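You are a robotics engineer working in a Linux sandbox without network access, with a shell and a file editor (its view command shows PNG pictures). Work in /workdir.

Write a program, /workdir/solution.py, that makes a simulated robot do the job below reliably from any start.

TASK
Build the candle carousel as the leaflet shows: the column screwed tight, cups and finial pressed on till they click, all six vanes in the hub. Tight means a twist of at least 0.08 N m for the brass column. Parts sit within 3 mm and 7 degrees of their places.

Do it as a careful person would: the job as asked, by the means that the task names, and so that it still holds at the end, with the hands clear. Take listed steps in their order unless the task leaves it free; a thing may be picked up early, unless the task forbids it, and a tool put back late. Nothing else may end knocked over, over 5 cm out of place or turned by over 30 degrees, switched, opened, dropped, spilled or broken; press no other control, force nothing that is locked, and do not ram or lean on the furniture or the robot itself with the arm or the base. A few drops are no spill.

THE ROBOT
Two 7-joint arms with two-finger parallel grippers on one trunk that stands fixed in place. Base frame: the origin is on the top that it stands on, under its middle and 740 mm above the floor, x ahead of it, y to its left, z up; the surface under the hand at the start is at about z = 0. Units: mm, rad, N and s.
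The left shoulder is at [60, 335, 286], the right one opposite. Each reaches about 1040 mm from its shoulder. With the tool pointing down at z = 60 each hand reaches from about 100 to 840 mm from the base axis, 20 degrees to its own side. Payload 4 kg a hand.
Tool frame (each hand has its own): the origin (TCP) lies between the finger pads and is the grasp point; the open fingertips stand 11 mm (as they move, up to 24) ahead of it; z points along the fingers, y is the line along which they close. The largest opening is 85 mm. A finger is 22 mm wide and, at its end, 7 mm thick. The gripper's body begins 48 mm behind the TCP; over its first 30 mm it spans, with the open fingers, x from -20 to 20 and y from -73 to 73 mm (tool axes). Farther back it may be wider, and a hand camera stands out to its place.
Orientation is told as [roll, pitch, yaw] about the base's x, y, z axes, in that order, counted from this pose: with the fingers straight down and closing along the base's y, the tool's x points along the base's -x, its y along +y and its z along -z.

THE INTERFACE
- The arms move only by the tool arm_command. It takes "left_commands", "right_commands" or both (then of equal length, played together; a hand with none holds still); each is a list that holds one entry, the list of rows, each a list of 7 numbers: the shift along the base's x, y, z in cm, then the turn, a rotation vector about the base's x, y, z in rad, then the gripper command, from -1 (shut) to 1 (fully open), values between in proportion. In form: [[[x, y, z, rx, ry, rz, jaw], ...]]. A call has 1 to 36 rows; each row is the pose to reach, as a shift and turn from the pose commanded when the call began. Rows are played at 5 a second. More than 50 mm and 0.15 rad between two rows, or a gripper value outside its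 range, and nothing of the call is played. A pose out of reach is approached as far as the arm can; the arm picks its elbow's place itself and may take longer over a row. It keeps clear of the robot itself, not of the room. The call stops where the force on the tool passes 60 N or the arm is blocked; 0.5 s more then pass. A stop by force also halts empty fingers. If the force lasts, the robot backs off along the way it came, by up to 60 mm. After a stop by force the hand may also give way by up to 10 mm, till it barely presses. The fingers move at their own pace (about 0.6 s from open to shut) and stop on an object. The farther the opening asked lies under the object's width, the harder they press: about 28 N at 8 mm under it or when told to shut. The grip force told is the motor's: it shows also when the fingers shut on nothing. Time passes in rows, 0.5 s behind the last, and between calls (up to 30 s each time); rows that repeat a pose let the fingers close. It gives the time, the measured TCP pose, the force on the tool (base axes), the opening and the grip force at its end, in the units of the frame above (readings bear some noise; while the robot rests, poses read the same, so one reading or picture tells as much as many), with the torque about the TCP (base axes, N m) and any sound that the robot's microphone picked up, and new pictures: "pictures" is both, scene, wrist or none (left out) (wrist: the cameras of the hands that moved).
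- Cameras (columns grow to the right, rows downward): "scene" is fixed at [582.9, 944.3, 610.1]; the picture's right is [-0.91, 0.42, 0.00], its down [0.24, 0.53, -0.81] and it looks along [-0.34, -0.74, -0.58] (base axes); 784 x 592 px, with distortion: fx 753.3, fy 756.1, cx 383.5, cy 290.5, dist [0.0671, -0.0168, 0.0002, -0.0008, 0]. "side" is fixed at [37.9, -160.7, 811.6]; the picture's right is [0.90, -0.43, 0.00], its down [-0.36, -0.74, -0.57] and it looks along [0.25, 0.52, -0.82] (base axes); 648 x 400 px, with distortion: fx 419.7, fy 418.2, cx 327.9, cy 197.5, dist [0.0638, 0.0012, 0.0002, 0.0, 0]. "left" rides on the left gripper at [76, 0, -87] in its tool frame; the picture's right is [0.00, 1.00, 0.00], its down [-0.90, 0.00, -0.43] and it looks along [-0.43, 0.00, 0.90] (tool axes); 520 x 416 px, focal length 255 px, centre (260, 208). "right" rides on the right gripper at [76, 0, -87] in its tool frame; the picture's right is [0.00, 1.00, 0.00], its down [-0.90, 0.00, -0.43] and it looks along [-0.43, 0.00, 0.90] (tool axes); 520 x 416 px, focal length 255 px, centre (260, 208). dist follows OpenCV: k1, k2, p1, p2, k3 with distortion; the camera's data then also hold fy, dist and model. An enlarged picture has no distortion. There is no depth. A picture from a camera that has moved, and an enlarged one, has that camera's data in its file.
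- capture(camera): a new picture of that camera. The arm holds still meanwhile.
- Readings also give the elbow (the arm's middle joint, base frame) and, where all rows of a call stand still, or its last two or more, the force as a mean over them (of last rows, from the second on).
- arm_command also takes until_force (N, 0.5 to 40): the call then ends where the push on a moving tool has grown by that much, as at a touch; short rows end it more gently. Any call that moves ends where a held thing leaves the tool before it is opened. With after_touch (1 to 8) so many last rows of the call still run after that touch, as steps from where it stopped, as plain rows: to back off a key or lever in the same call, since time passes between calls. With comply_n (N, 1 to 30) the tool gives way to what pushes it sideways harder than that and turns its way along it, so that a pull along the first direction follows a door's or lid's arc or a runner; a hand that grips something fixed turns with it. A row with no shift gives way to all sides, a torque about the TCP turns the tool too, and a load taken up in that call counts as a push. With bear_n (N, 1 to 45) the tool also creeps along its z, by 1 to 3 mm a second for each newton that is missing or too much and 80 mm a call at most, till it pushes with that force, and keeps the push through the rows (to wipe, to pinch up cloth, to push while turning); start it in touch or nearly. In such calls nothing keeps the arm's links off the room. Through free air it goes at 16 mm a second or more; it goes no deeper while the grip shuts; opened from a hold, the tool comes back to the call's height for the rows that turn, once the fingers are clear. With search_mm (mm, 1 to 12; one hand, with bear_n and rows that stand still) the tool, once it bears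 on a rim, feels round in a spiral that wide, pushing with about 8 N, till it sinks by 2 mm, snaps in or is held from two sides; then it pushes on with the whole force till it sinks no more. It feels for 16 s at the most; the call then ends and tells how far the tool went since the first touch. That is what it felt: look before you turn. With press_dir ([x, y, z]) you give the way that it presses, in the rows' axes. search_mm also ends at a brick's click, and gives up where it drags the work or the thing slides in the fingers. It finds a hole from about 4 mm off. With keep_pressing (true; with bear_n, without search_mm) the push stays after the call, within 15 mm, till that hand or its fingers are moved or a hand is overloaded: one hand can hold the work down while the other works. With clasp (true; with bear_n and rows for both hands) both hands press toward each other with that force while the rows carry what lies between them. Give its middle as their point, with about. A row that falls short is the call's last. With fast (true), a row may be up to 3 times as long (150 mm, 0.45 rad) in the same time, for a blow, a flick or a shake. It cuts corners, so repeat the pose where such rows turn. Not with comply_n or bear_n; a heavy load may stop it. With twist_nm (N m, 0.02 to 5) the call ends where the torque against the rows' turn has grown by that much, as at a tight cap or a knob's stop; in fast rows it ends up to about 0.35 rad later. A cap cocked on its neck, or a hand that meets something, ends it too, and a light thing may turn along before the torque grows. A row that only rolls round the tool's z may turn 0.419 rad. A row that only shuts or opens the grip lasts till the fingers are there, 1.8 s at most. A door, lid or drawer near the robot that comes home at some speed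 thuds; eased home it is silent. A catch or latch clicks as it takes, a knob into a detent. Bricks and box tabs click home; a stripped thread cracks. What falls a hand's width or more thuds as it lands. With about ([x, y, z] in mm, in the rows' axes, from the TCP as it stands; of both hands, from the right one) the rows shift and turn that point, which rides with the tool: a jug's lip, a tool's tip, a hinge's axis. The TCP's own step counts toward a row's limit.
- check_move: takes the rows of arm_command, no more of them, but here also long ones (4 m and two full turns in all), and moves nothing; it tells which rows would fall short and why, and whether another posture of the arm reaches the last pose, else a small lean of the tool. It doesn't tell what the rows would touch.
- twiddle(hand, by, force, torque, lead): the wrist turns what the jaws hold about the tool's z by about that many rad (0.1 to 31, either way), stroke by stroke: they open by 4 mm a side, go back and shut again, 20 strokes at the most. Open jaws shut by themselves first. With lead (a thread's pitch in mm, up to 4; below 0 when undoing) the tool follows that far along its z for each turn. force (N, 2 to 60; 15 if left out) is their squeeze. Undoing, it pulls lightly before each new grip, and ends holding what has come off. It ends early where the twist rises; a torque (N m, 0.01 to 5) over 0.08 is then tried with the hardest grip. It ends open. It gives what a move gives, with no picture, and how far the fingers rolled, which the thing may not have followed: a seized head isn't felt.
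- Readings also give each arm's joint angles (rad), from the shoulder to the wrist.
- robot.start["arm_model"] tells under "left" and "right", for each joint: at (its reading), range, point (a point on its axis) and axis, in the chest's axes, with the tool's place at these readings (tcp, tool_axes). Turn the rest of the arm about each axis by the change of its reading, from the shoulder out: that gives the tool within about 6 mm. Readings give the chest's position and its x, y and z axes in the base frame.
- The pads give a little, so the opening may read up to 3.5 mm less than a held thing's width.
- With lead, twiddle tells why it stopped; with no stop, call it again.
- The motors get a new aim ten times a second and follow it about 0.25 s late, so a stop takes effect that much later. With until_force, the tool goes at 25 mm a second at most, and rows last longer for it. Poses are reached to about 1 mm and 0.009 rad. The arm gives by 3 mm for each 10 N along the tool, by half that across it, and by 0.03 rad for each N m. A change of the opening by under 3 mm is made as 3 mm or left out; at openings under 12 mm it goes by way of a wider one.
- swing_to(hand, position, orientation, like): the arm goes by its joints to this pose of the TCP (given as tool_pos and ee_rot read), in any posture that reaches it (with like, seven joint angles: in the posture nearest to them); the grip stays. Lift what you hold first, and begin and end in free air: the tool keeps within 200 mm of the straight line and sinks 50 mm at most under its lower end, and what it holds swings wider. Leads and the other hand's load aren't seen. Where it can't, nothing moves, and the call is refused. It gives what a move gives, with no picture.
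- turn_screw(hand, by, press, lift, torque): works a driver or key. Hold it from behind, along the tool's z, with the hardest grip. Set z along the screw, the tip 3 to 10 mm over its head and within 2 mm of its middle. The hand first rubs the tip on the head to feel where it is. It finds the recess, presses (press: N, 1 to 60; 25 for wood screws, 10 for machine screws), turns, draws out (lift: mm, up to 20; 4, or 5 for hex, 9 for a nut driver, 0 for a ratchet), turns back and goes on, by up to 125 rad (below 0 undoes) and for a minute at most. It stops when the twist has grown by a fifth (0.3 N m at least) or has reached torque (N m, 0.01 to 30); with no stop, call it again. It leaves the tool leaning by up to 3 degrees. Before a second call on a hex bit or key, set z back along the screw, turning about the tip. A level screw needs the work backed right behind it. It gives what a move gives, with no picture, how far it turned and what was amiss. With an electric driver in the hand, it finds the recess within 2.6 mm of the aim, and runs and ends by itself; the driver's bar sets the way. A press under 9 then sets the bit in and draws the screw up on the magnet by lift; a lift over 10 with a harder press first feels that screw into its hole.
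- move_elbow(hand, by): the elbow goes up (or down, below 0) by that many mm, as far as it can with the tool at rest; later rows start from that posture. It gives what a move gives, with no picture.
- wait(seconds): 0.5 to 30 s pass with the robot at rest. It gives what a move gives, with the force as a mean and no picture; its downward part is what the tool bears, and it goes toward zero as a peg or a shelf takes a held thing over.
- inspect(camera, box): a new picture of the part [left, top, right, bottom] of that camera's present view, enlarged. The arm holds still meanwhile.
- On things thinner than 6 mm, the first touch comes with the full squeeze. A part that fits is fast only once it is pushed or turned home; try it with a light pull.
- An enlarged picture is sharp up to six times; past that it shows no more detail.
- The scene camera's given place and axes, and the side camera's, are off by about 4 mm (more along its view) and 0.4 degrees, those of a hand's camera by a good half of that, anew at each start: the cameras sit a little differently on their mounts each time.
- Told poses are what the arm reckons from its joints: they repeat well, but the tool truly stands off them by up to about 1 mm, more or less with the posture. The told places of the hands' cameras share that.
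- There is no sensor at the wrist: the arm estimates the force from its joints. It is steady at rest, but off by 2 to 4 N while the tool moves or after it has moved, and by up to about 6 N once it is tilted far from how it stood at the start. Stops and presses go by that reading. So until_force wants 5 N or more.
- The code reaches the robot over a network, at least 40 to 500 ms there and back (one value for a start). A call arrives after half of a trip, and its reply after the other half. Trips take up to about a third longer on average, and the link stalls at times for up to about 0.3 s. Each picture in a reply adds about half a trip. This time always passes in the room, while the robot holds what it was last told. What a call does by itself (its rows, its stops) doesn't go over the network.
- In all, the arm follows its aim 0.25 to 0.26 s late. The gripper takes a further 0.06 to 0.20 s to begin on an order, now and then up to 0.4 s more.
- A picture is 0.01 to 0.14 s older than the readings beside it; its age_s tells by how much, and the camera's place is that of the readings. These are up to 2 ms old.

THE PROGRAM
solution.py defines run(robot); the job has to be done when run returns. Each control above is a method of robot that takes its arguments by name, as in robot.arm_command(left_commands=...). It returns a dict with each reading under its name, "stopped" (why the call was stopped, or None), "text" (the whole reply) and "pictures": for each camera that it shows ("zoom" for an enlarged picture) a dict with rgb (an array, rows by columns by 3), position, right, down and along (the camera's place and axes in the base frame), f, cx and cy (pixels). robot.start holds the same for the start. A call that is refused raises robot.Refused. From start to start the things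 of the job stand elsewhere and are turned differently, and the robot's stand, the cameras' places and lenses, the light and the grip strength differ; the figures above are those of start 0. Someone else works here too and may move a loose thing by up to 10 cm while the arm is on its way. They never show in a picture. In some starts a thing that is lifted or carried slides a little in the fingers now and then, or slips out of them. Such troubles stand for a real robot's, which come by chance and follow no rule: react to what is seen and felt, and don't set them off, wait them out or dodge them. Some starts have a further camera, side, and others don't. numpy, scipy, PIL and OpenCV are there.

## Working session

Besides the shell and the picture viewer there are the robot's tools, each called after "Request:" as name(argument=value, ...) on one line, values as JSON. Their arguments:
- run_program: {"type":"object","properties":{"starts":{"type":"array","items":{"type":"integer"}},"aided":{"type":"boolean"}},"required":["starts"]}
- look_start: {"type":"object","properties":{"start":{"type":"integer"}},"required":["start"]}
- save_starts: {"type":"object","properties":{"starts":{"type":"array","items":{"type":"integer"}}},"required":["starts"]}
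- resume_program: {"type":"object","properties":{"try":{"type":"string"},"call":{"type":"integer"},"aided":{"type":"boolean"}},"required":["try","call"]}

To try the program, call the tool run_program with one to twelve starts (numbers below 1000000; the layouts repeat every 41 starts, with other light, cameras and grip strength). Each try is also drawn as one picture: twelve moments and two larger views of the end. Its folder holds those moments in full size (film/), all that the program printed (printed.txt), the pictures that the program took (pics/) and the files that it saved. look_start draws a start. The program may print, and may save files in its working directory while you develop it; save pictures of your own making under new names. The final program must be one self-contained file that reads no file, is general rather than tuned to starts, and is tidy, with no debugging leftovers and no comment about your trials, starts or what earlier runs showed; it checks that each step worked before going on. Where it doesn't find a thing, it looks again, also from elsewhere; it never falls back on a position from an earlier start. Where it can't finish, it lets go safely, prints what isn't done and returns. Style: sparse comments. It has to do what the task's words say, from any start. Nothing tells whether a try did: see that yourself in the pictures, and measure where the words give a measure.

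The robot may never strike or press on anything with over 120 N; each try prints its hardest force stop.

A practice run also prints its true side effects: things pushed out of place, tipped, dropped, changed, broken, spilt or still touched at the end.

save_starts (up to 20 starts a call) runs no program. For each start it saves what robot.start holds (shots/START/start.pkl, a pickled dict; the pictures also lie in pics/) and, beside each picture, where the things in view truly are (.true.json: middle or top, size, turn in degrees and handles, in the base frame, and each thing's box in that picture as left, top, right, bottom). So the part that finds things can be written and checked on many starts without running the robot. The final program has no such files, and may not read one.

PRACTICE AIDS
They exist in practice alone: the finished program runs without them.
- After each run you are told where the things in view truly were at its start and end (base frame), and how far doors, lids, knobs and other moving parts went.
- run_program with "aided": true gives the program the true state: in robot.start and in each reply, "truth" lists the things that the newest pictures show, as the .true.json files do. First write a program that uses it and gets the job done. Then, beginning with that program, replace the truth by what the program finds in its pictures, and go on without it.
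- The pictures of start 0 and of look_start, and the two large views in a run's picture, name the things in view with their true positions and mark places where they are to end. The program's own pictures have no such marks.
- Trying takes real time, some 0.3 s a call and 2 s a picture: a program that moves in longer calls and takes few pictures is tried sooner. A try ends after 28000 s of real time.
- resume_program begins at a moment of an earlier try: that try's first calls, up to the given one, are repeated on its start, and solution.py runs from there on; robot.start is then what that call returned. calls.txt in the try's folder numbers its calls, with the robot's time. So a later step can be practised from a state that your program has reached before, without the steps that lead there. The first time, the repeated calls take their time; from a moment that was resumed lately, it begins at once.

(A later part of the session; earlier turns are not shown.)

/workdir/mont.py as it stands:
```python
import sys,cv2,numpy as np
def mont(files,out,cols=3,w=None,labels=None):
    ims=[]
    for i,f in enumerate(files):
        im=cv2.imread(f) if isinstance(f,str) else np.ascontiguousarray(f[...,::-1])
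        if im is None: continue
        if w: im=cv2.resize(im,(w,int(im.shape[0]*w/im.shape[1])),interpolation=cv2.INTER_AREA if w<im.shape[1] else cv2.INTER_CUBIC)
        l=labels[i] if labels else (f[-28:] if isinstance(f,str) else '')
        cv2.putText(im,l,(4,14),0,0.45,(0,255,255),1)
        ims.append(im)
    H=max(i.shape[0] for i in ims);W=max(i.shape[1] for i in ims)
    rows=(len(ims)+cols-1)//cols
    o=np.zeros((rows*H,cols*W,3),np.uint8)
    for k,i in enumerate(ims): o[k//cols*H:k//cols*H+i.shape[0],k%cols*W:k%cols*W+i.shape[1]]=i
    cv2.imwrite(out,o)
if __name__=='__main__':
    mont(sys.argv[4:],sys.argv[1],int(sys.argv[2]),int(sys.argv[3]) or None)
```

```bash
cd /workdir; cat src/e_job.py
```

```text
# ---------------------------------------------------------------- taking parts up and setting them down

# where the pads meet a part, how far ahead of the TCP that is, and the part's width there
Grip = namedtuple('Grip', 'contact depth width')
GRIPS = {COLUMN: Grip((0, 0, 98), 12, 14), CUP: Grip((0, 0, 23.6), 10, 28), CANDLE: Grip((0, 0, 40), 11, 13),
         HUB: Grip((0, 0, 13), 12, 56), FINIAL: Grip((0, 0, 9), 18, 20), VANE: Grip((7.5, 0, 25), 18.7, 4)}
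BY_COLUMN = Grip((0, 0, 118), 12, 14)

# how to right a fallen part: its grips, its up when it rests handily, and from how far off it still tips to that
Rest = namedtuple('Rest', 'grips up tipping')
RESTS = {BASE: Rest([], UP, 3 * DEG), COLUMN: Rest([Grip((0, 0, 50), 12, 14)], UP, 3 * DEG),
         CUP: Rest([GRIPS[CUP], Grip((0, 0, 7), 18, 22)], UP, 15 * DEG),
         CANDLE: Rest([Grip((0, 0, 30), 12, 13)], UP, 3 * DEG), HUB: Rest([GRIPS[HUB]], UP, 55 * DEG),
         FINIAL: Rest([Grip((0, 0, 10), 18, 20)], UP, 3 * DEG),
         VANE: Rest([Grip((0, 0, 5), 16, 11)], np.array([-.25, -.6, .76]), 48 * DEG)}

Plan = namedtuple('Plan', 'score arm grasp choice goal')
SPINS = np.arange(36) * 10 * DEG
LEANS = np.array([0, -10, 10, -20, 20, -30, 30]) * DEG


def grasp(grip, spin, lean):
    """The tool's pose in the frame of the part."""
    return tool_pose(grip.contact, spin, lean) @ shift(z=-grip.depth)


def low_grasp(grip, part, yaw, lean):
    """The tool's pose at a lying part, with the pads' low corners just above what it lies on."""
    contact, tip = apply(part.pose, grip.contact), pad_tip(grip.width)
    height, sin, cos = contact[2] - part.bottom() - 1.2, abs(np.sin(lean)) + 1e-6, np.cos(lean)
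    deep = min(tip - grip.depth, height / (sin + cos))
    aside = max(0, 11 - (height - deep * cos) / sin)
    return tool_pose(contact, yaw, lean) @ shift(np.sign(lean) * aside, 0, deep - tip) if deep > .5 else None


def righting_lean(load, up=None):
    """The lean of the hand at which its load stands as it should rest."""
    up = load.pose[:3, :3] @ (RESTS[load.shape].up if up is None else up)
    return np.arctan2(up[0], -up[2])


def alike(shape):
    """The turns about its axis that leave a part as it is."""
    return np.arange(0, 2 * np.pi - .01, shape.period or SPINS[1])


def nearest_alike(shape, seat, pose):
    spin = bearing((inv(seat) @ pose)[:3, 0])
    return seat @ turn(z=spin - (wrap(spin, shape.period) if shape.period else 0))


class Handler(Bench):
    def plans(self, part, grip, goals, hosts=()):
        """Arms, grasps of the part and its poses at a goal; little lean and much room come first."""
        here, there = self.room(but=part.family()), self.room(but=[*hosts, *part.family()])
        spins = (18, 0) if part.shape is VANE else range(36)
        twists = [0] if part is self.base else np.round(alike(part.shape) / SPINS[1]).astype(int)
        pool = []
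        for lean, arm in product(LEANS, self.arms):
            takes = {s: arm.mark(part.pose @ grasp(grip, SPINS[s], lean), grip.width + 16, here) for s in spins}
            for choice, goal in enumerate(goals):
                put = lru_cache(None)(lambda s: arm.mark(goal @ grasp(grip, SPINS[s], lean), grip.width + 8, there))
                pairs = [(sorted([takes[s], put((s + k) % 36)]), s, k) for s in spins if takes[s] > 0 for k in twists]
                pairs = [(low + .1 * high, s, k) for (low, high), s, k in pairs if low > 0]
                if pairs:
                    room, spin, twist = max(pairs)
                    score = room - 8 * abs(lean) - .5 * choice - self.parked(arm)
                    pool.append(Plan(score, arm, grasp(grip, SPINS[spin], lean), choice, goal @ turn(z=SPINS[twist])))
            pool.sort(key=lambda plan: plan.score)
            while arm is self.arms[-1] and pool and (pool[-1].score > 1 or lean == LEANS[-1]):
                yield pool.pop()

    def plan(self, part, grip, goals, hosts=()):
        """The best plan whose two ends the arm can get to, or None."""
        for plan in islice(self.plans(part, grip, goals, hosts), 10):
            if all(self.gets_to(plan.arm, Thing(part.shape, pose), pose @ plan.grasp, grip.width + 8)
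                   for pose in (part.pose, plan.goal)):
                return plan

    def gets_to(self, arm, part, tool, opening):
        return self.route(arm, backed(tool, part), opening, [tool]) is not None

    def reach_for(self, arm, part, relative, opening):
        """Brings the open fingers round the part."""
        self.travel(arm, backed(part.pose @ relative, part), opening)
        before = part.pose
        self.check(arm, part)
        tool = nearest_alike(part.shape, part.pose, before) @ relative
        arm.settle(backed(tool, part))
        if arm.feel(tool, 10):
            arm.move(backed(tool, part))
            raise Mishap(f'something is in the way to the {part.shape.name}')
        arm.settle(tool)

    def pick(self, arm, part, relative, grip, slack=16):
        self.reach_for(arm, part, relative, grip.width + slack)
        if Thing(fingers(round(grip.width)), arm.pose).bottom() < 2.5:
            arm.feel(shift(z=-3.5) @ arm.pose, 5, .7)
            arm.move(shift(z=.8 + pad_tip(grip.width) - pad_tip(arm.opening)) @ arm.pose)
        arm.grip(0)
        self.loose.remove(part)
        if not max(grip.width - 4.5, 1) < arm.opening < grip.width + 3:
            arm.grip(grip.width + slack)
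            arm.move(backed(arm.pose, part))
            raise Mishap(f'the fingers did not get the {part.shape.name}', part.middle)
        arm.hold(part)
        arm.move(shift(z=4 if part is self.base else 20) @ arm.pose, step=10)

    def let_go(self, arm):
        """Opens the fingers and draws them back from what they held."""
        part = arm.held()[0]
        arm.grip(min(arm.opening + 9, 85))
        arm.move(backed(arm.pose, part), step=15)
        return part

    def set_down(self, arm, tool, height):
        self.travel(arm, shift(z=height) @ tool)
        arm.feel(shift(z=-.3) @ tool, 8, 1.5)
        return self.let_go(arm)

    def takes(self, part):
        """Arms, grips, poses of the hand and loads for righting a part; those that right it most come first."""
        clearance, skin, found = self.room(but=[part]), part.skin(), []
        if part.shape is VANE:
            yaws = bearing(part.pose[:3, 0]) + SPINS[[9, 27]]
        else:
            yaws = bearing(part.pose[:3, 2]) + SPINS[::3 if abs(part.pose[2, 2]) > .98 else 18]
        for grip, yaw, lean in product(RESTS[part.shape].grips, yaws, np.arange(-30, 53, 7.5) * DEG):
            tool = low_grasp(grip, part, yaw, lean)
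            if tool is None or any(Thing(hand(round(grip.width + more)), tool).gap(skin) < 0 for more in (3, 12)):
                continue
            load = Thing(part.shape, inv(tool) @ part.pose)
            if part.shape is VANE:
                pivot = apply(load.pose, grip.contact)
                square = between(load.pose[:3, 0], np.array([0, np.sign(load.pose[1, 0]), 0]))
                load.pose = shift(*pivot) @ turn(*square) @ shift(*-pivot) @ load.pose
            short = max(0, abs(righting_lean(load)) - 45 * DEG - RESTS[part.shape].tipping / 2)
            for arm in self.arms:
                room = arm.mark(tool, grip.width + 12, clearance)
                if room > 0:
                    found.append((min(room, 6) - 30 * short - 3 * abs(lean), arm, grip, tool, load))
        return [take[1:] for take in sorted(found, key=lambda take: -take[0])]

    def free_spot(self, arm, load, opening, near, wanted=lambda part: True):
        """A pose of the hand that stands its load on the table, or lays it there if it would not stand; or None."""
        clearance, need = self.room(), righting_lean(load)
        most = np.clip(need, -45 * DEG, 45 * DEG)
        leans = [most] if abs(need - most) <= RESTS[load.shape].tipping else [need] * int(abs(need) < 56 * DEG)
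        spots = np.array(list(product(range(0, 700, 35), repeat=2)))
        spots = spots[(spots @ self.ground[:, :2].T + self.ground[:, 2]).max(1) < 0]
        spots = sorted(spots, key=lambda spot: norm(spot - near[:2]))
        for lean in *leans, wrap(righting_lean(load, UP) + np.pi / 2, np.pi):
            options = []
            for spot, yaw in product(spots, SPINS[::3]):
                tool = tool_pose((0, 0, 0), yaw, lean)
                part = Thing(load.shape, tool @ load.pose)
                place = shift(*spot - part.middle[:2], -min(part.bottom(), Thing(hand(round(opening)), tool).bottom() - 1.5))
                tool, part = place @ tool, Thing(load.shape, place @ part.pose)
                if arm.reaches(tool, 130 * DEG) and clearance(part) >= FAR and arm.mark(tool, opening + 9, clearance) > 9:
                    options.append((tool, part))
                    if len(options) % 3 == 1 and wanted(part) and self.gets_to(arm, part, tool, opening + 9):
                        return tool
                    if len(options) > 120:
                        break

    def put_aside(self, arm):
        tool = self.free_spot(arm, arm.load, arm.opening, arm.pose[:3, 3])
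        if tool is None:
            raise Mishap(f'there is no free spot for the {arm.load.shape.name}')
        self.hint = self.set_down(arm, tool, 15).middle

    def relay(self, part, goals, hosts):
        """Rights a part, or turns it some way toward that, and sets it where a hand can go on with it."""
        shape, rest = part.shape, RESTS[part.shape]

        def handy(put):
            tipping = between(put.pose[:3, :3] @ rest.up, UP)
            if norm(tipping) > rest.tipping + 8 * DEG:
                return any(abs(righting_lean(load)) < 47 * DEG + rest.tipping for *_, load in self.takes(put))
            put = nudge(put, [0, 0, 0, *tipping])
            return any(plan.score > 1 for plan in
                       self.plans(nudge(put, [0, 0, -put.bottom(), 0, 0, 0]), GRIPS[shape], goals, hosts))

        for arm, grip, tool, load in self.takes(part)[:12]:
            if self.gets_to(arm, part, tool, grip.width + 12):
                spot = self.free_spot(arm, load, grip.width, part.middle, handy)
                if spot is not None:
                    self.pick(arm, part, inv(part.pose) @ tool, grip, 12)
                    arm.load = load
                    self.hint = self.set_down(arm, spot, 15).middle
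                    return
        raise Mishap(f'no hand can take the {shape.name}')


# ---------------------------------------------------------------- the job

# what takes a part, where, how deep, and where the part waits while the camera lines it up
Fit = namedtuple('Fit', 'host seats entry lookout')
LEAFLET = {COLUMN: Fit(BASE, [shift(z=24)], 6, (0, 0, 25)),
           CUP: Fit(BASE, [socket @ shift(z=1) for socket in SOCKETS], 4, (0, 0, 45)),
           CANDLE: Fit(CUP, [shift(z=8)], 16, (0, 0, 35)),
           HUB: Fit(COLUMN, [shift(z=119.5)], 21.5, (28, 0, 14)),
           FINIAL: Fit(HUB, [shift(z=28)], 7, (0, 0, 30)),
           VANE: Fit(HUB, SLOTS, 17, (0, 32, 25))}

TURNING_HAND = Shape('hand', None, [lathe((25, 24), (42, -20), (72, -60)), lathe((100, -80), (100, -175), (55, -330))])


class Job(Handler):
    def __init__(self, robot):
        super().__init__(robot)
        self.robot, self.fast, self.target = robot, [], None

    def build(self):
        failures = 0
        for _ in range(70):
            try:
                if not self.advance():
                    break
                failures = 0
            except (Mishap, self.robot.Refused) as trouble:
                print(trouble)
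                near = getattr(trouble, 'near', None)
                self.hint = self.hint if near is None else near
                failures += 3 if 'not in sight' in str(trouble) else 1
                if failures > 7:
                    break
        self.withdraw()
        undone = list(self.left_to_do())
        print('not done: ' + ', '.join(undone) if undone else 'the carousel is built')

    def advance(self):
        """Takes the leaflet's next step; False when there is none."""
        if self.ground is None:
            self.survey()
        for arm in self.arms:
            if arm.load and (not self.target or arm.misses > 2):
                self.target = None
                self.put_aside(arm)
        if self.hint is not None:
            self.search(COUNTS, chain(self.views_of(self.hint), self.rounds(*self.arms)))
            self.hint = None
        if self.base not in self.loose:
            raise Mishap('the base is not in sight', self.base.middle)
        for shape in LEAFLET:
            if self.slack(shape):
                (self.tighten if shape is COLUMN else self.press)(self.slack(shape)[0])
                return True
            if self.free_seats(shape):
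                self.install(shape)
                return True
        self.look_over()
        return False

    def withdraw(self):
        for arm in self.arms:
            try:
                if arm.load:
                    self.put_aside(arm)
                self.park(arm)
            except (Mishap, self.robot.Refused) as trouble:
                print(trouble)

    def free_seats(self, shape):
        fit = LEAFLET[shape]
        return [(host, seat) for host in self.base.family() if host.shape is fit.host for seat in fit.seats
                if all(norm((host.pose @ seat - part.pose)[:3, 3]) > 9 for part in host.fitted)]

    def slack(self, shape):
        return [part for part in self.base.family()
                if part.shape is shape and shape in (COLUMN, CUP, FINIAL) and part not in self.fast]

    def left_to_do(self):
        for shape in LEAFLET:
            short = COUNTS[shape] - sum(part.shape is shape for part in self.base.family())
            if short:
                yield f'{short} x {shape.name} not fitted'
            if self.slack(shape):
                yield f'{shape.name} not made fast'

    def adopt(self, thing, eye):
        for host, seat in self.free_seats(thing.shape):
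            goal = nearest_alike(thing.shape, host.pose @ seat, thing.pose)
            if abs(goal - thing.pose)[:3, 3].max() < 3 and tilt(inv(goal) @ thing.pose) < .15:
                host.fitted.append(Thing(thing.shape, goal))
                return
        super().adopt(thing, eye)

    def look_over(self):
        """Makes sure that the parts which only stand in their seats are still there."""
        for arm, pose in islice(self.views_of(self.base.middle), 1):
            self.travel(arm, pose, 85)
            picture = arm.look(self.base.whole().corners())
            self.check(arm, self.base, picture)
            for host in self.base.family():
                for part in [part for part in host.fitted if part.shape in RACKED]:
                    others = self.screens(part)
                    if picture.shows(part.skin(), others).mean() > .4 and fill(picture, part, others) < .2:
                        self.unseat(part, 'has left its seat')

    def unseat(self, part, why):
        next(host for host in self.base.family() if part in host.fitted).fitted.remove(part)
        raise Mishap(f'the {part.shape.name} {why}', part.middle)

    # ------------------------------------------------------------ fitting

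    def install(self, shape):
        arm = next((arm for arm in self.arms if arm.load), None) or self.fetch(shape)
        if arm:
            host, seat = self.target
            arm.misses += 1
            self.insert(arm, host, seat)
            part = self.let_go(arm)
            host.fitted.append(part)
            self.verify(arm, part, host.pose @ seat)

    def fetch(self, shape):
        """Takes up a loose part of that kind and chooses its seat; None if the part first had to be turned."""
        self.target = None
        if shape in (CUP, CANDLE, HUB) and self.margin(self.base.pose, self.room(self.base.family())) < 0:
            self.shift_base()
        seats = self.free_seats(shape)
        host, seat = seats[0]
        parts = sorted((part for part in self.loose if part.shape is shape), key=lambda part: apart(part.pose, host.pose))
        if not parts:
            raise Mishap(f'a {shape.name} is not in sight', self.base.middle)
        if shape is VANE:
            # The hemmed-in vanes go first, while they have the choice of slots; the hub is kept in balance.
            parts.sort(key=lambda part: min(apart(part.pose, post.pose) for post in self.fixtures))
            weight = sum(part.middle - host.middle for part in host.fitted)
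            seats.sort(key=lambda pair: np.round((host.pose @ pair[1])[:2, 0] @ weight[:2] / 20))
        elif shape is HUB:
            away = bearing(host.pose[:3, 3] - self.right.shoulder)
            seats = [(host, seat @ turn(z=away + 30 * DEG - bearing(host.pose[:3, 0])))]
        else:
            seats = seats[:1]
        goals = [host.pose @ seat for host, seat in seats]
        for part in parts:
            plan = self.plan(part, GRIPS[shape], goals, [host])
            if plan:
                self.pick(plan.arm, part, plan.grasp, GRIPS[shape])
                self.target = seats[plan.choice]
                return plan.arm
        self.relay(parts[0], goals, [host])

    def lookout(self, arm, host, seat):
        """A pose near the seat from which the camera sees both it and the held part."""
        shape, clearance = arm.load.shape, self.room(but=[host])
        fit, options = LEAFLET[shape], []
        for twist, side in product(alike(shape), (1, -1) if fit.lookout[1] else (1,)):
            tool = host.pose @ seat @ turn(z=twist) @ inv(arm.load.pose)
            offset = apply(turn(z=lean_and_yaw(tool)[1]), np.multiply(fit.lookout, (1, side, 1))) + fit.entry * UP
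            pose = shift(*offset) @ tool
            room = min(arm.mark(p, arm.opening + 9, clearance, 0, 0) for p in (tool, pose))
            options.append((room - .5 * abs(arm.roll(pose) - arm.roll(arm.pose)) * (room > 3), pose))
        score, pose = max(options, key=lambda option: option[0])
        if score < -1.5:
            raise Mishap(f'the hand has no room at the {host.shape.name}')
        return pose

    def insert(self, arm, host, seat):
        shape = arm.load.shape
        entry = LEAFLET[shape].entry
        self.travel(arm, self.lookout(arm, host, seat))
        self.check(arm, self.base)
        picture = arm.look(np.vstack([arm.held()[0].corners(), apply(host.pose @ seat, ring(15, entry))]), 12)
        self.measure_load(arm, picture)
        if host is not self.base:
            self.check(arm, host, picture)
        goal = nearest_alike(shape, host.pose @ seat, arm.held()[0].pose)
        tool, over = (goal @ shift(z=height) @ inv(arm.load.pose) for height in (-.3, entry + 3))
        high = shift(z=max(8, arm.pose[2, 3] - over[2, 3])) @ over
        arm.move(high, step=15)
        if not arm.feel(over, 10):
            for offset in (0, 0, 0), *ring(1.6, 0, 6):
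                arm.settle(shift(*offset) @ over)
                arm.feel(shift(*offset) @ tool, 8, 1.5)
                if arm.pose[2, 3] - tool[2, 3] < min(2.5, entry / 2):
                    return
                arm.move(shift(*offset) @ over, step=10)
        arm.move(high, step=10)
        raise Mishap(f'the {shape.name} did not go in')

    def measure_load(self, arm, picture):
        """Finds how the part lies in the fingers, where it may have slid."""
        part, axes = arm.held()[0], arm.pose[:3, :3]
        picture.cover.pop()
        firm = measure(picture, part, (), (1, 1, 0, 0, 0, 0), (.5, .5, .5, .01, .01, .02), axes)
        slid = measure(picture, part, (), (7, 0, 10, 0, .35, 0), (3, .5, 3, .01, .2, .02), axes)
        pose, agrees = slid if slid[1] > firm[1] + .1 else firm
        if agrees > .4:
            arm.load.pose = inv(arm.pose) @ pose
        picture.cover += arm.held()

    def verify(self, arm, part, seat):
        picture = arm.look(part.corners())
        sag = 1.5 if part.shape is VANE else .3
        seen = self.confirm(picture, part, .4, spread=(2, 2, 0, 0, 0, 0), sigma=(1, 1, sag, .03, .03, .03))
        if not seen or norm((seat - part.pose)[:3, 3]) > 3.5:
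            self.unseat(part, 'is not in its seat')
        if part.shape is not VANE:
            part.move_to(nearest_alike(part.shape, seat, part.pose))

    # ------------------------------------------------------------ making fast

    def stance(self, part, grip, arms, leans, opening):
        """An arm and its pose, relative to the part, to work on a fitted part."""
        clearance = self.room(but=[part, self.base])
        for lean, arm in product(leans, sorted(arms, key=self.parked)):
            tools = [part.pose @ grasp(grip, spin, lean) for spin in SPINS]
            marks = np.array([arm.mark(tool, opening, clearance, 30) for tool in tools])
            turning = np.array([abs(arm.roll(tool) - arm.roll(arm.pose)) for tool in tools])
            if marks.max() > 0:
                return arm, grasp(grip, SPINS[np.argmax(marks - turning * (marks > 3) / 2)], lean)
        raise Mishap(f'no hand can get at the {part.shape.name}')

    def press(self, part):
        opening = 14 if part.shape is CUP else 0
        on_top = Grip((0, 0, part.shape.high[2]), pad_tip(opening), 0)
        arm, relative = self.stance(part, on_top, self.arms, LEANS[:5], opening)
        self.travel(arm, shift(z=14) @ part.pose @ relative, opening)
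        over = shift(z=2) @ part.pose @ relative
        arm.settle(over)
        arm.sounds = ''
        for force in (19, 25, 31, 37):
            arm.play([arm.pose] * 6, bear_n=force, press_dir=[0, 0, -1])
            if 'snap' in arm.sounds or 'click' in arm.sounds:
                self.fast.append(part)
                part.move_to(part.pose @ shift(z=-1))
                break
        arm.move(shift(z=20) @ over)
        if part not in self.fast:
            self.unseat(part, 'did not click')

    def tighten(self, column):
        arm, relative = self.stance(column, GRIPS[COLUMN], [self.left], [0], 30)
        self.steady_base()
        try:
            self.reach_for(arm, column, relative, 30)
            for _ in range(4):
                reply = arm.note(self.robot.twiddle(hand=arm.side, by=31, lead=1, torque=.13))
                if reply['stopped']:
                    break
            arm.grip(30)
            arm.move(shift(z=70) @ arm.pose)
            column.move_to(self.base.pose @ shift(z=22))
            seen = self.confirm(arm.look(column.corners()), column, .4, spread=(2, 2, 3, 0, 0, 0), sigma=(1, 1, 3, 0, 0, 0))
        finally:
            self.park(arm)
            self.right.pressing = False
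            self.right.move(shift(z=8) @ self.right.pose, self.right.pose @ shift(z=-70), step=20)
        if not seen or 'twist' not in (reply['stopped'] or '') or column.pose[2, 3] > 22:
            raise Mishap('the column is not tight')
        column.move_to(self.base.pose @ shift(z=20))
        self.fast.append(column)

    def steady_base(self):
        """The right hand bears on the base, leaning out from where the left one will turn."""
        arm, centre = self.right, self.base.pose[:3, 3]
        clearance = self.room(but=[self.base], extra=[Thing(TURNING_HAND, tool_pose(centre + 130 * UP, 0))])
        options = []
        for aside, lean, roll in product(range(-45, 46, 15), (32, 40), (-35, 0, 35)):
            tool = (shift(*centre) @ turn(z=bearing(centre - arm.shoulder) + aside * DEG)
                    @ grasp(Grip((-62, 0, 24), pad_tip(0), 0), 0, -lean * DEG) @ turn(z=roll * DEG))
            if all(norm(apply(tool, (0, 0, 24)) - (self.base.pose @ socket)[:3, 3]) > 28 for socket in SOCKETS):
                room = arm.mark(tool, 0, clearance, 70)
                options.append((room - (abs(aside) + lean + abs(roll) / 2) / 50 * (room > 3), tool))
        score, tool = max(options, key=lambda option: option[0])
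        if score < 0:
            raise Mishap('the right hand has no room at the base')
        self.travel(arm, tool @ shift(z=-70), 0)
        arm.move(shift(z=5) @ tool, step=20)
        arm.feel(shift(z=-4) @ tool, 6, 1)
        arm.play([arm.pose] * 8, bear_n=15, keep_pressing=True, press_dir=[0, 0, -1])
        arm.pressing = True

    # ------------------------------------------------------------ the base's place

    def margin(self, pose, clearance):
        """By how much the left hand reaches all sockets and the right one all slots."""
        reach = [self.left.slack(apply(pose @ socket, (0, 0, 34))) for socket in SOCKETS]
        reach.append(self.right.slack(apply(pose, (0, 0, 225))) - 26)
        return min(reach) if min(reach) < -30 else min(*reach, clearance(Thing(BASE, pose)) - 5)

    def shift_base(self):
        base, clearance = self.base, self.room(self.base.family())
        places = [shift(x, y) @ turn(z=bearing(base.pose[:3, 0]) + spin * DEG)
                  for x, y, spin in product(range(280, 440, 8), range(200, 330, 8), range(-60, 60, 10))]
        goal = max(places, key=lambda pose: min(self.margin(pose, clearance), 8) - apart(pose, base.pose) / 100)
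        if apart(goal, base.pose) < 10 and self.margin(goal, clearance) < self.margin(base.pose, clearance) + 4:
            return
        plan = self.plan(base, BY_COLUMN, [goal])
        if plan:
            self.pick(plan.arm, base, plan.grasp, BY_COLUMN)
            base.move_to(on_table(self.set_down(plan.arm, plan.goal @ inv(plan.arm.load.pose), 4).pose))
            self.loose.append(base)
            self.check(plan.arm, base)


def run(robot):
    Job(robot).build()
```

```bash
cd /workdir; cat hook.py; cat build.py; cat fake.py; cat t_f.py
```

```text
# ================================================================ dev hook (not in the final file)
import pickle as _pickle, time as _time, traceback as _tb, os as _os, base64 as _b64, zlib as _zlib, io as _io
np.set_printoptions(precision=1, suppress=True, linewidth=200)
_BAD, _MOST = [], 5
_NAMES = {BASE: 'base', COLUMN: 'column', CUP: 'cup', CANDLE: 'candle', HUB: 'hub', FINIAL: 'finial', VANE: 'vane'}
_MID = {CANDLE: (0, 0, 31), VANE: (36.5, 0, 17.4)}


class _Rec:
    def __init__(s, robot):
        s.r, s.Refused, s.start, s.n, s.log, s.truth, s.clock, s.last = robot, robot.Refused, robot.start, 0, [], [], 0, None
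        s.log.append(('start', {}, s.strip(robot.start)))

    def strip(s, reply):
        return {**reply, 'pictures': {k: {**v, 'rgb': None} for k, v in (reply.get('pictures') or {}).items()}}

    def __getattr__(s, name):
        def call(**kw):
            s.n += 1
            try:
                reply = getattr(s.r, name)(**kw)
            except s.Refused as e:
                s.log.append((name, kw, str(e))); _say('REFUSED', name, e); raise
            s.log.append((name, kw, s.strip(reply)))
            s.clock = reply.get('clock', s.clock)
            if reply.get('pictures'):
                s.truth = reply.get('truth') or []
            if reply.get('heard'): _say('heard', reply['heard'])
            if reply.get('stopped'): _say('stopped', name, reply['stopped'][:90])
            if name in ('swing_to', 'move_elbow'): _say('  ' + name, kw['hand'], reply[kw['hand'] + '_elbow'])
            if name == 'twiddle': _say('twiddle', reply.get('fingers rolled'), reply.get('strokes'))
            if name == 'check_move' and 'every row' not in reply['text']: _say('check_move', reply['text'][:150].replace('\n', ' '))
            return reply
        return call


def _say(*a):
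    line = ' '.join(map(str, (f'[{_R.n} {_R.clock:.0f}s]', *a))); _LOG.append(line)
    if type(_R.r).__name__ == 'Replay': print(line)


def _err(thing):
    c = [t for t in _R.truth if _NAMES[thing.shape] in t['name']]
    if not c: return 'no truth'
    m = apply(thing.pose, _MID.get(thing.shape, thing.shape.middle))
    t = min(c, key=lambda t: norm(m - t['centre']))
    return f"at {m} err {m - t['centre']} tilt {tilt(thing.pose) / DEG:.1f}/{t.get('tilt')} yaw {bearing(thing.pose[:3, 0]) / DEG:.0f}/{t['yaw']}"


def _patch(cls, name):
    def deco(f):
        old = getattr(cls, name); setattr(cls, name, lambda *a, **k: f(old, *a, **k))
    return deco


_measure, _agree = measure, [0]


def measure(*a, **k):
    out = _measure(*a, **k); _agree[0] = out[1]; _agree.append((a, k, out)); del _agree[1:-3]
    return out


@_patch(Bench, 'confirm')
def _(old, s, picture, thing, *a, **k):
    ok = old(s, picture, thing, *a, **k)
    _say('  confirm' if ok else '  reject', thing.shape.name, f'{_agree[0]:.2f}', _err(thing))
    return ok


@_patch(Job, 'measure_load')
def _(old, s, arm, picture):
    before = arm.load.pose.copy(); old(s, arm, picture)
    _say('  load', arm.load.shape.name, f'{_agree[0]:.2f}', 'moved', (arm.load.pose - before)[:3, 3], _err(arm.held()[0]), 'op', arm.opening)


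@_patch(Handler, 'pick')
def _(old, s, arm, part, rel, grip, *a):
    lean, yaw = lean_and_yaw(part.pose @ rel)
    _say('PICK', arm.side, part.shape.name, part.pose[:3, 3], f'tilt {tilt(part.pose) / DEG:.0f} lean {norm(lean) / DEG:.0f} yaw {yaw / DEG:.0f}')
    old(s, arm, part, rel, grip, *a)
    if a: _say('  got', arm.opening)


@_patch(Handler, 'set_down')
def _(old, s, arm, tool, *a):
    t = arm.held(tool)[0]
    _say('PUT', t.shape.name, t.middle, f'tilt {tilt(t.pose) / DEG:.0f} drop {t.bottom():.1f} lean {slant(tool) / DEG:.0f}')
    return old(s, arm, tool, *a)


_free_fit, _FITS = free_fit, []


def free_fit(pair, shape, middle, known):
    t, q = _free_fit(pair, shape, middle, known)
    _say('  STRAY', shape.name, f'{q:.2f}', f'bottom {t.bottom():.1f} up', t.pose[2, :3], _err(t))
    _FITS.append((_R.n, [(p.rgb.astype(np.uint8), p.eye, p.axes, p.focal, p.centre, p.cover) for p in pair], shape, middle, known, _R.truth))
    return t, q


@_patch(Job, 'insert')
def _(old, s, arm, host, seat):
    name = arm.load.shape.name
    if _DROPS.get(name) and _RND.random() < _DROPS[name][0]:
        _DROPS[name].pop(0)
        way = [p for c in [s.route(arm, s.lookout(arm, host, seat), arm.opening)] for a, b in zip([arm.pose] + c, c) for p in arm.way(a, b, 25)]
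        k = _RND.integers(1, len(way) + 1); rows = arm.rows(way[:36]); k = min(k, len(rows))
        rows = rows[:k + 2] + [rows[:k + 2][-1]] * 2; rows = [r[:6] + [min(1, (arm.opening + 10) / 42.5 - 1) if i >= k - 1 else -1] for i, r in enumerate(rows)][:36]
        _say('DROP', name, 'at', way[k - 1][:3, 3])
        r = _R.arm_command(**{arm.side + '_commands': [rows]}); r['stopped'] = 'left the tool'; arm.asked = arm.opening + 10
        arm.note(r)
    old(s, arm, host, seat)


@_patch(Arm, 'feel')
def _(old, s, goal, *a):
    out = old(s, goal, *a)
    if a[1:]: _say('  feel off', s.pose[:3, 3] - goal[:3, 3])
    return out


class _P(_pickle.Pickler):
    def persistent_id(s, o):
        if isinstance(o, _Rec): return 'robot'
        if isinstance(o, Shape):
            for k, v in globals().items():
                if v is o: return k
            return ('shape', o.name, o.colour, [p.tolist() for p in o.pieces])
        if isinstance(o, type) and o.__name__ in ('Thing', 'Arm', 'Job'): return o.__name__


class _U(_pickle.Unpickler):
    def persistent_load(s, k):
        if k == 'robot': return _R
        return Shape(k[1], k[2] if k[3:] else None, [np.array(p) for p in k[-1]]) if isinstance(k, tuple) else globals()[k]


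@_patch(Job, 'advance')
def _(old, s):
    for arm in s.arms: arm.lens = {**arm.lens, 'rgb': np.zeros((416, 520, 3), np.uint8)}
    f = _io.BytesIO(); _P(f).dump(s); _STATES[_R.n] = _zlib.compress(f.getvalue())
    _say('-- advance', f'cpu {_time.process_time():.0f}')
    try:
        return old(s)
    except (Mishap, _R.Refused) as e:
        _say('MISHAP', e); _BAD.extend([1] * ('slipped' not in str(e)))
        if len(_BAD) >= _MOST: raise SystemError('enough')
        raise


for _name in ('tighten', 'press', 'shift_base', 'relay', 'put_aside', 'look_over'):
    @_patch(Job, _name)
    def _(old, s, *a, _name=_name, **k):
        _say(_name.upper(), *[getattr(getattr(x, 'shape', x), 'name', '') for x in a]); return old(s, *a, **k)


@_patch(Bench, 'view')
def _(old, s, arm, goal):
    _say('  view', arm.side, goal[:3, 3]); return old(s, arm, goal)


@_patch(Bench, 'park')
def _(old, s, arm, afresh=False):
    if afresh: _say('NO ROUTE', arm.side, arm.pose[:3, 3])
    return old(s, arm, afresh)


_STATES, _RESUME, _LOG, _DROPS, _RND, _SCENARIO = {}, None, [], {}, np.random.default_rng(), None


def run(robot):
    global _R
    _R = _Rec(robot)
    try:
        if _RESUME:
            _R.n = _RESUME[0]
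            job = _U(_io.BytesIO(_zlib.decompress(_b64.b64decode(_RESUME[1])))).load()
        else:
            job = Job(_R)
        (_SCENARIO or Job.build)(job)
    except Exception:
        print(_tb.format_exc()[-500:] if len(_BAD) < _MOST else 'enough')
    finally:
        _say('END')
        if type(robot).__name__ != 'Replay': 
            _P(open('fits.pkl', 'wb')).dump(_FITS); _pickle.dump((_R.log, _STATES), open('record.pkl', 'wb')); open('log.txt', 'w').write('\n'.join(_LOG) + '\n')
"""build.py [dev|final] [run_dir call]"""
import sys,glob,pickle,base64
src=''.join(open(f).read() for f in sorted(glob.glob('/workdir/src/*.py')))
if sys.argv[1]=='dev':
    src+=open('/workdir/hook.py').read()
    if len(sys.argv)>2:
        st=pickle.load(open(sys.argv[2]+'/record.pkl','rb'))[1];n=int(sys.argv[3])
        src+=f'\n_RESUME=({n},{base64.b64encode(st[n])!r})\n'
compile(src,'s','exec');open('/workdir/solution.py','w').write(src);print(len(src.splitlines()),'lines')
"""kinematic stand-in for the robot, perception by truth: tests planning only"""
exec(open('/workdir/replay.py').read())
_OLD=Replay('017_start0');_s=_OLD.state(404);LEAF=_s.leaflet
def rests(shape):
    D={VANE:[(-.193,.981,0),(-.193,-.981,0),(0,-.731,.682),(0,-.17,.986),(.25,.6,-.76)],CUP:[(0,0,-1),(0,0,1),(.992,0,-.128)],
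       HUB:[(0,0,-1),(1,0,0),(.46,0,.887)],FINIAL:[(0,0,-1),(.992,0,.128)],COLUMN:[(0,0,-1),(.998,0,.066)],CANDLE:[(0,0,-1),(1,0,0)],BASE:[(0,0,-1)]}[shape]
    return [unit(np.array(d,float)) for d in D]
def lay(shape,down,xy,yaw):
    t=Thing(shape,turn(z=yaw)@turn(*between(down+1e-6,-UP)));t.pose=shift(*np.array(xy)-t.middle[:2],-t.bottom())@t.pose;return t
def fall(t):
    d=-t.pose[2,:3];R=rests(t.shape)
    if t.shape is not VANE: R=[np.r_[unit(d[:2]+1e-6)*r[0],r[2]] for r in R]
    r=max(R,key=lambda r:r@d)
    if t.shape is VANE and -32<np.degrees(np.arctan2(d[1],-d[2]))<40: r=R[-1]
    if t.shape is HUB and d[2]<-.45: r=R[0]
    t=nudge(t,[0,0,0,*between(t.pose[:3,:3]@r,-UP)]);return nudge(t,[0,0,-t.bottom(),0,0,0])
class Fake:
    class Refused(Exception): pass
    def __init__(s,n):
        s.start=pickle.load(open(f'/workdir/shots/{n}/start.pkl','rb'));s.world=start_truth(n);s.calls=0
        s.st={k:v for k,v in s.start.items() if k!='pictures'};s.st.update(pictures={},stopped=None,heard='snap',text='');s.width=0
    def poses(s,side,rows):
        a=getattr(s.job,side);return a,[shift(*np.array(r[:3])*10+a.pose[:3,3])@turn(*r[3:6])@frame(axes=a.pose[:3,:3]) for r in rows]
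    def put(s,a,p):
        s.st[a.side+'_tool_pos']=p[:3,3].tolist();s.st[a.side+'_ee_rot']=Rotation.from_matrix((p@FINGERS_DOWN)[:3,:3]).as_euler('xyz').tolist()
        s.st[a.side+'_elbow']=(a.shoulder+a.wrist(p)-FOREARM*a.forearm(p)).tolist()
    def arm_command(s,**k):
        side='left' if 'left_commands' in k else 'right';rows=k[side+'_commands'][0];assert 0<len(rows)<=36
        R=np.array([[0]*7]+rows);assert norm(np.diff(R[:,:3],axis=0),axis=1).max()<5.01
        assert max((Rotation.from_rotvec(R[1:,3:6])*Rotation.from_rotvec(R[:-1,3:6]).inv()).magnitude())<.1501
        a,P=s.poses(side,rows);s.put(a,P[-1]);op=(rows[-1][6]+1)*42.5;s.st[side+'_opening']=op or s.width;s.st['clock']+=len(rows)/5+.7
        return dict(s.st)
    def check_move(s,**k):
        side='left' if 'left_commands' in k else 'right';rows=k[side+'_commands'][0];assert len(rows)<=36,len(rows);a,P=s.poses(side,rows)
        return {'text':'every row is in reach' if all(a.reaches(p,175*DEG) for p in P) else 'short'}
    def swing_to(s,hand,position,orientation): s.put(getattr(s.job,hand),PARKING[hand]);return dict(s.st)
    def move_elbow(s,**k): return dict(s.st)
    def twiddle(s,**k): return {**s.st,'stopped':'twist'}
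def _take_in(s,arm,pic,shapes):
    w=_R.r.world
    for t in list(w):
        if t.shape in shapes:
            w.remove(t)
            if t.shape is BASE: s.base.move_to(t.pose);t=s.base
            if t.shape in RACKED and t.pose[2,3]>2 and tilt(t.pose)<.1:
                s.racks+=[rack(o.pose[:3,3],t.pose[:3,3]) for o in s.loose if o.shape is t.shape and apart(o.pose,t.pose)<70]
            s.loose.append(t)
Bench.take_in=_take_in;Bench.find_strays=lambda *a:0;Bench.confirm=lambda *a,**k:True;Job.measure_load=lambda *a:0;Arm.calibrate=lambda s:0
Arm.look=lambda s,*a:s.picture(s.lens,s.pose);find_leaflet=lambda *a:LEAF;fill=lambda *a:1
@_patch(Handler,'pick')
def _(old,s,arm,part,rel,grip,*a): _R.r.width=grip.width;old(s,arm,part,rel,grip,*a)
@_patch(Handler,'set_down')
def _(old,s,*a):
    t=old(s,*a);_R.r.width=0
    if t.shape is not BASE: _R.r.world.append(fall(t))
    return t
@_patch(Job,'verify')
def _(old,s,*a): _R.r.width=0;old(s,*a)
def begin(n):
    global _R
    _LOG.clear();F=Fake(n);_R=_Rec(F);F.job=Job(_R);return F,F.job
exec(open('/workdir/fake.py').read())
for n in map(int,sys.argv[1:]):
    F,job=begin(n);t=time.time()
    print(n,len(F.world));job.build();print('\n'.join(l for l in _LOG if 'feel' not in l and 'advance' not in l));print(time.time()-t)
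```

```bash
cd /workdir; cat replay.py; cat dev.py; cat ed.py; ls runs | tail -20; ls runs/017_start0 | head
```

```text
"""offline replay of a recorded try:  R=Replay(run); job=R.go(from_call,until_call)"""
import glob,pickle,json,time,os,sys,io,zlib,contextlib
for _f in sorted(glob.glob('/workdir/src/*.py'))+['/workdir/hook.py']: exec(compile(open(_f).read(),_f,'exec'))
from mont import mont
exec(open('/workdir/dev.py').read().split('linewidth=160)')[1])
_MOST=1e9
class Halt(BaseException): pass
class Replay:
    offline=1
    class Refused(Exception): pass
    def __init__(s,run):
        s.dir=run if '/' in run else '/workdir/runs/'+run;s.log,s.states=pickle.load(open(s.dir+'/record.pkl','rb'));s.i=0;s.until=1e9
        s.files={}
        s.start=s.fill(0)
        k=0
        s.picno={}
        for i,(n,kw,r) in enumerate(s.log):
            s.picno[i]=i
    def fill(s,i):
        r=s.log[i][2]
        if isinstance(r,str): raise s.Refused(r)
        pics={}
        for k,v in r['pictures'].items():
            f=s.picfile(i,k)
            pics[k]={**v,'rgb':cv2.imread(f)[...,::-1].copy() if f else np.zeros((416,520,3),np.uint8)}
        return {**r,'pictures':pics}
    def picfile(s,i,k):
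        if not s.files:
            fs=sorted(glob.glob(s.dir+'/pics/*.png'),key=lambda f:int(os.path.basename(f).split('_')[0]))
            nums=sorted({int(os.path.basename(f).split('_')[0]) for f in fs})
            idx=[j for j,(n,kw,r) in enumerate(s.log) if not isinstance(r,str) and r['pictures']]
            s.files=dict(zip(idx[::-1],nums[::-1])) if len(idx)!=len(nums) and not s.log[0][2]['pictures'] else dict(zip(idx,nums))
        f=f'{s.dir}/pics/{s.files.get(i,-1):03d}_{k}.png'
        return f if os.path.exists(f) else None
    def __getattr__(s,name):
        def call(**kw):
            s.i+=1
            if s.i>s.until or s.i>=len(s.log): raise Halt
            if s.log[s.i][0]!=name: print('diverged at',s.i,name,s.log[s.i][0]);raise Halt
            return s.fill(s.i)
        return call
    def state(s,n):
        global _R
        _R=_Rec(s);_R.n=n;s.i=n-min(s.states)
        return _U(_io.BytesIO(zlib.decompress(s.states[n]))).load()
    def go(s,until,frm=None,quiet=True):
        frm=max(k for k in s.states if k<until) if frm is None else frm
        job=s.state(frm);s.until=until-min(s.states)
        if frm==0:
            for a in job.arms: a.lens=s.start['pictures'][a.side]
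        with contextlib.redirect_stdout(io.StringIO() if quiet else sys.stdout):
            try: job.build()
            except Halt: pass
        return job
def last_fits(n=1,k=1):
    ims=[]
    for a,kw,(pose,q) in _agree[1:][-n:]:
        pic,t=a[:2];o=a[2] if len(a)>2 else ()
        ims.append(draw(pic,[Thing(t.shape,pose)],o,k))
    return ims
import glob,pickle,json,time
for _f in sorted(glob.glob('/workdir/src/[a-d]_*.py')): exec(compile(open(_f).read(),_f,'exec'))
from mont import mont
np.set_printoptions(precision=2,suppress=True,linewidth=160)
def draw(pic,things,others=(),k=2,edgels=False):
    im=cv2.resize((255*(pic.rgb/255.)**.65).astype(np.uint8),None,fx=k,fy=k,interpolation=cv2.INTER_CUBIC)
    def dot(u,c,r): cv2.circle(im,tuple(np.round(((u+.5)*k-.5)*16).astype(int).tolist()),r,c,-1,cv2.LINE_AA,4)
    if edgels:
        for u in pic.edgels[0]: dot(u,(255,255,0),6)
    for t in things:
        P,n=pic.edges(t,[o for o in [*things,*others] if o is not t]);uv=pic.project(apply(t.pose,P))
        m=pic.match(uv,n,max(1.5,round(.6*pic.scale(t.middle),1)))[0]
        for u,g in zip(uv,m): dot(u,(0,255,255) if g>.5 else (255,0,255),16)
    return im
import copy
def moved(pic,T,c):
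    """camera changed by c (tool axes: shift mm, turn deg)"""
    pic.edgels;q=copy.copy(pic);R=T[:3,:3]
    q.eye=pic.eye+R@c[:3];q.axes=Rotation.from_rotvec(R@np.radians(c[3:])).as_matrix()@pic.axes
    return q
def segs(pic,t):
    S=np.concatenate([t.shape.lines]+[loop(r) for r,_ in pic.outlines(t)]);return pic.project(apply(t.pose,S))
def bundle(model,par,prior,reaches=(3,2,1.4,1,.7,.5,.4,.4),quiet=False):
    free=list(prior);x0=np.array([par[k] for k in free],float);x=x0.copy();sg=np.array([prior[k] for k in free])
    mk=lambda x:model({**par,**dict(zip(free,x))})
    for reach in reaches:
        obs=[]
        for pic,t,o in mk(x):
            P,n=pic.edges(t,o);uv=pic.project(apply(t.pose,P));sc=pic.scale(t.middle)
            f,i=pic.match(uv,n,max(1.5,round(reach*sc,1)));ok=f>0
            obs.append((uv[ok],n[ok],pic.edgels[0][i[ok]],f[ok]/sc/.4))
        def res(x):
            r=[]
            for (pic,t,o),(uv,n,q,w) in zip(mk(x),obs):
                S=segs(pic,t);d=S[:,1]-S[:,0];L=norm(d,axis=1)+1e-9;d/=L[:,None]
                e=uv[:,None]-S[:,0];u=np.clip((e*d).sum(2),0,L);k=(norm(e-u[...,None]*d,axis=2)+3*abs(n@d.T)).argmin(1)
                m=d[k][:,::-1]*[1,-1];m*=np.sign((m*n).sum(1))[:,None]
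                r.append(((q-S[k,0])*m).sum(1)*w)
            return np.concatenate(r+[(x-x0)/sg])
        r=res(x);J=np.array([(res(x+np.eye(len(x))[i]*.01)-r)/.01 for i in range(len(x))]).T
        J[(abs(J)>60).any(1)&(np.arange(len(r))<len(r)-len(x))]=0
        x=x-np.linalg.lstsq(J,r,rcond=None)[0]
    out={**par,**dict(zip(free,x))}
    if not quiet: print('rms %.3f'%(.4*np.median(abs(r))),' '.join(f'{k}={out[k]:.2f}' for k in free))
    return out
CAM=['tx','ty','tz','rx','ry','rz']
def calib(d,p,R,op=85.2):
    pic=Picture(d);T=frame(p,R);th=Thing(pad_sides(op),T)
    P,q=measure(pic,th,spread=(7,6,7),sigma=(3,3,3,0,0,0));return -(inv(T)@P)[:3,3],q
def campose(d): return frame(d['position'],Picture(d).axes)
def mount(s,h):
    st=pickle.load(open(f'/workdir/shots/{s}/start.pkl','rb'))
    T=frame(st[h+'_tool_pos'],Rotation.from_euler('xyz',st[h+'_ee_rot']).as_matrix())@FINGERS_DOWN
    return inv(T)@campose(st['pictures'][h])
def tool(d,s,h): return campose(d)@inv(mount(s,h))
def cal2(d,s,h,op=85.2):
    T=tool(d,s,h);return calib(d,T[:3,3],T[:3,:3],op)
def calmount(d,s,h,op=85.2):
    M=mount(s,h);pic=Picture(d,M);P,q=measure(pic,Thing(pad_sides(op),np.eye(4)),spread=(7,6,7),sigma=(3,3,3,0,0,0))
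    return inv(P)@M
def handpic(v,M,op=None):
    T=frame(v[1],v[2]);pic=Picture(v[0],T@M);pic.tool=T;pic.cover=[Thing(fingers(round(v[3] if op is None else op)),T)];return pic
def true_things(L):
    out=[]
    for t in L:
        n=t['name'];x,y,z=t['centre'];Y=turn(z=t['yaw']*DEG)
        if 'base' in n: out.append(Thing(BASE,shift(x,y,z-15)@Y@turn(z=-29.5*DEG)))
        elif 'vane' in n: out.append(Thing(VANE,shift(x,y,z)@Y@turn(y=t.get('tilt',2)*DEG)@shift(-36.5,0,-17.4)))
        else:
            for k,sh,h in(('column',COLUMN,70.5),('cup',CUP,12),('candle',CANDLE,31),('hub',HUB,17.5),('finial',FINIAL,16)):
                if k in n: out.append(Thing(sh,shift(x,y,z-h if z-h>1 else 0)@Y))
    return out
def start_truth(s):
    d={}
    for f in glob.glob(f'/workdir/shots/{s}/pics/*.true.json'):
        j=json.load(open(f))
        for t in (j if isinstance(j,list) else j['things']): d[t['name'],tuple(t['centre'])]=t
    return true_things(d.values())
def rep(f,*pairs):
    p='/workdir/'+f;s=open(p).read()
    for a,b in zip(pairs[::2],pairs[1::2]):
        assert s.count(a)==1,(f,s.count(a),a)
        s=s.replace(a,b)
    open(p,'w').write(s)
011_start0
012_start0
013_start0
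014_start1
014_start22
014_start5
014_start6
015_start0
015_start1
015_start2
015_start3
016_start0
016_start1
016_start2
016_start3
017_start0
017_start1
017_start2
017_start3
018_start0
calls.txt
film
film.png
log.txt
pics
printed.txt
record.pkl
solution.py
```

```bash
cd /workdir; sed -i "s/if 'feel' not in l and 'advance' not in l/if not any(w in l for w in ('feel','advance','heard','stopped','twiddle','view'))/" t_f.py; sed -i "s/if type(_R.r).__name__ == 'Replay': print(line)/if type(_R.r).__name__ == 'Replay': print(line)/" hook.py; timeout 550 python t_f.py 0 2>&1 | grep -v heard | cut -c1-150 | tail -60
```

```text
0 16
the carousel is built
[16 18s] PICK left column [440. 301.   0.] tilt 0 lean 0 yaw 175
[32 44s] TIGHTEN column
[52 85s] SHIFT_BASE
[54 85s] PICK right base [274. 264.   0.] tilt 0 lean 0 yaw -132
[63 101s] PUT base [320. 256.  15.] tilt 0 drop -0.0 lean 0
[70 108s] PICK right cup [409. 347.   0.] tilt 0 lean 10 yaw 24
[87 137s] PRESS cup
[99 155s] PICK left cup [401. 434.   0.] tilt 0 lean 10 yaw -162
[115 179s] PRESS cup
[124 191s] PICK left cup [461. 448.   0.] tilt 0 lean 10 yaw -162
[141 218s] PRESS cup
[150 230s] PICK left candle [523. 389.   5.] tilt 0 lean 0 yaw -175
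[169 258s] PICK left candle [555. 421.   5.] tilt 0 lean 0 yaw -165
[188 287s] PICK left candle [587. 453.   5.] tilt 0 lean 0 yaw -165
[206 315s] PICK left hub [255. 508.   0.] tilt 0 lean 0 yaw -148
[224 342s] PICK left finial [352. 463.   0.] tilt 0 lean 0 yaw -151
[241 368s] PRESS finial
[251 379s] PICK right vane [ 63.8 241.2   7.9] tilt 2 lean 22 yaw -45
[269 407s] PICK right vane [ 24.8 202.2   7.9] tilt 2 lean 2 yaw 135
[288 437s] PICK right vane [-14.2 163.2   7.9] tilt 2 lean 2 yaw -45
[307 469s] PICK right vane [179.8 124.2   7.9] tilt 2 lean 2 yaw 135
[326 501s] PICK right vane [140.8  85.2   7.9] tilt 2 lean 2 yaw -45
[335 513s] NO ROUTE right [147.2  78.8  71.3]
[347 534s] PICK right vane [101.8  46.2   7.9] tilt 2 lean 2 yaw -45
[364 564s] LOOK_OVER
16.2484188079834
```

```bash
cd /workdir; grep -E "PICK|MISHAP|PUT" runs/017_start0/log.txt | cut -c1-140 | head -40
```

```text
[26 28s] PICK left column [439.6 300.3  -0. ] lean 0 yaw -180
[73 224s] PICK left base [273.9 265.1   0. ] lean 0 yaw 138
[91 256s] PICK left cup [408.8 345.8   0. ] lean 10 yaw 180
[123 306s] PICK left cup [400.6 432.3   0. ] lean 10 yaw -160
[156 360s] PICK left cup [460.9 446.5  -0. ] lean 10 yaw -170
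[183 401s] PICK left candle [522.9 388.4   5. ] lean 0 yaw -170
[207 437s] PICK left candle [554.5 420.3   5. ] lean 0 yaw -170
[231 473s] PICK left candle [586.2 452.2   5. ] lean 0 yaw -170
[254 509s] PICK left hub [254.3 507.4   0. ] lean 0 yaw -148
[272 540s] PICK left finial [351.8 462.7   0. ] lean 0 yaw -160
[365 634s] PICK right vane [183.1 119.1   8. ] lean 2 yaw 136
[391 682s] MISHAP the vane did not go in
[404 700s] PICK right vane [ 24.5 199.8   8. ] lean 2 yaw 135
[537 838s] PICK right vane [101.6  44.3   7.8] lean 2 yaw 137
[617 927s] PICK left vane [141.2  81.9   8. ] lean 2 yaw 135
[746 1076s] MISHAP no loose vane is in sight
[796 1123s] PICK right vane [ 65.1 238.1   8.1] lean 8 yaw 136
[813 1146s] MISHAP no clear way for the right hand
[813 1146s] PICK right vane [ 65.1 238.1   8.1] lean 8 yaw 136
[828 1152s] MISHAP no clear way for the right hand
[828 1152s] PICK right vane [ 65.1 238.1   8.1] lean 8 yaw 136
[843 1158s] MISHAP no clear way for the right hand
```

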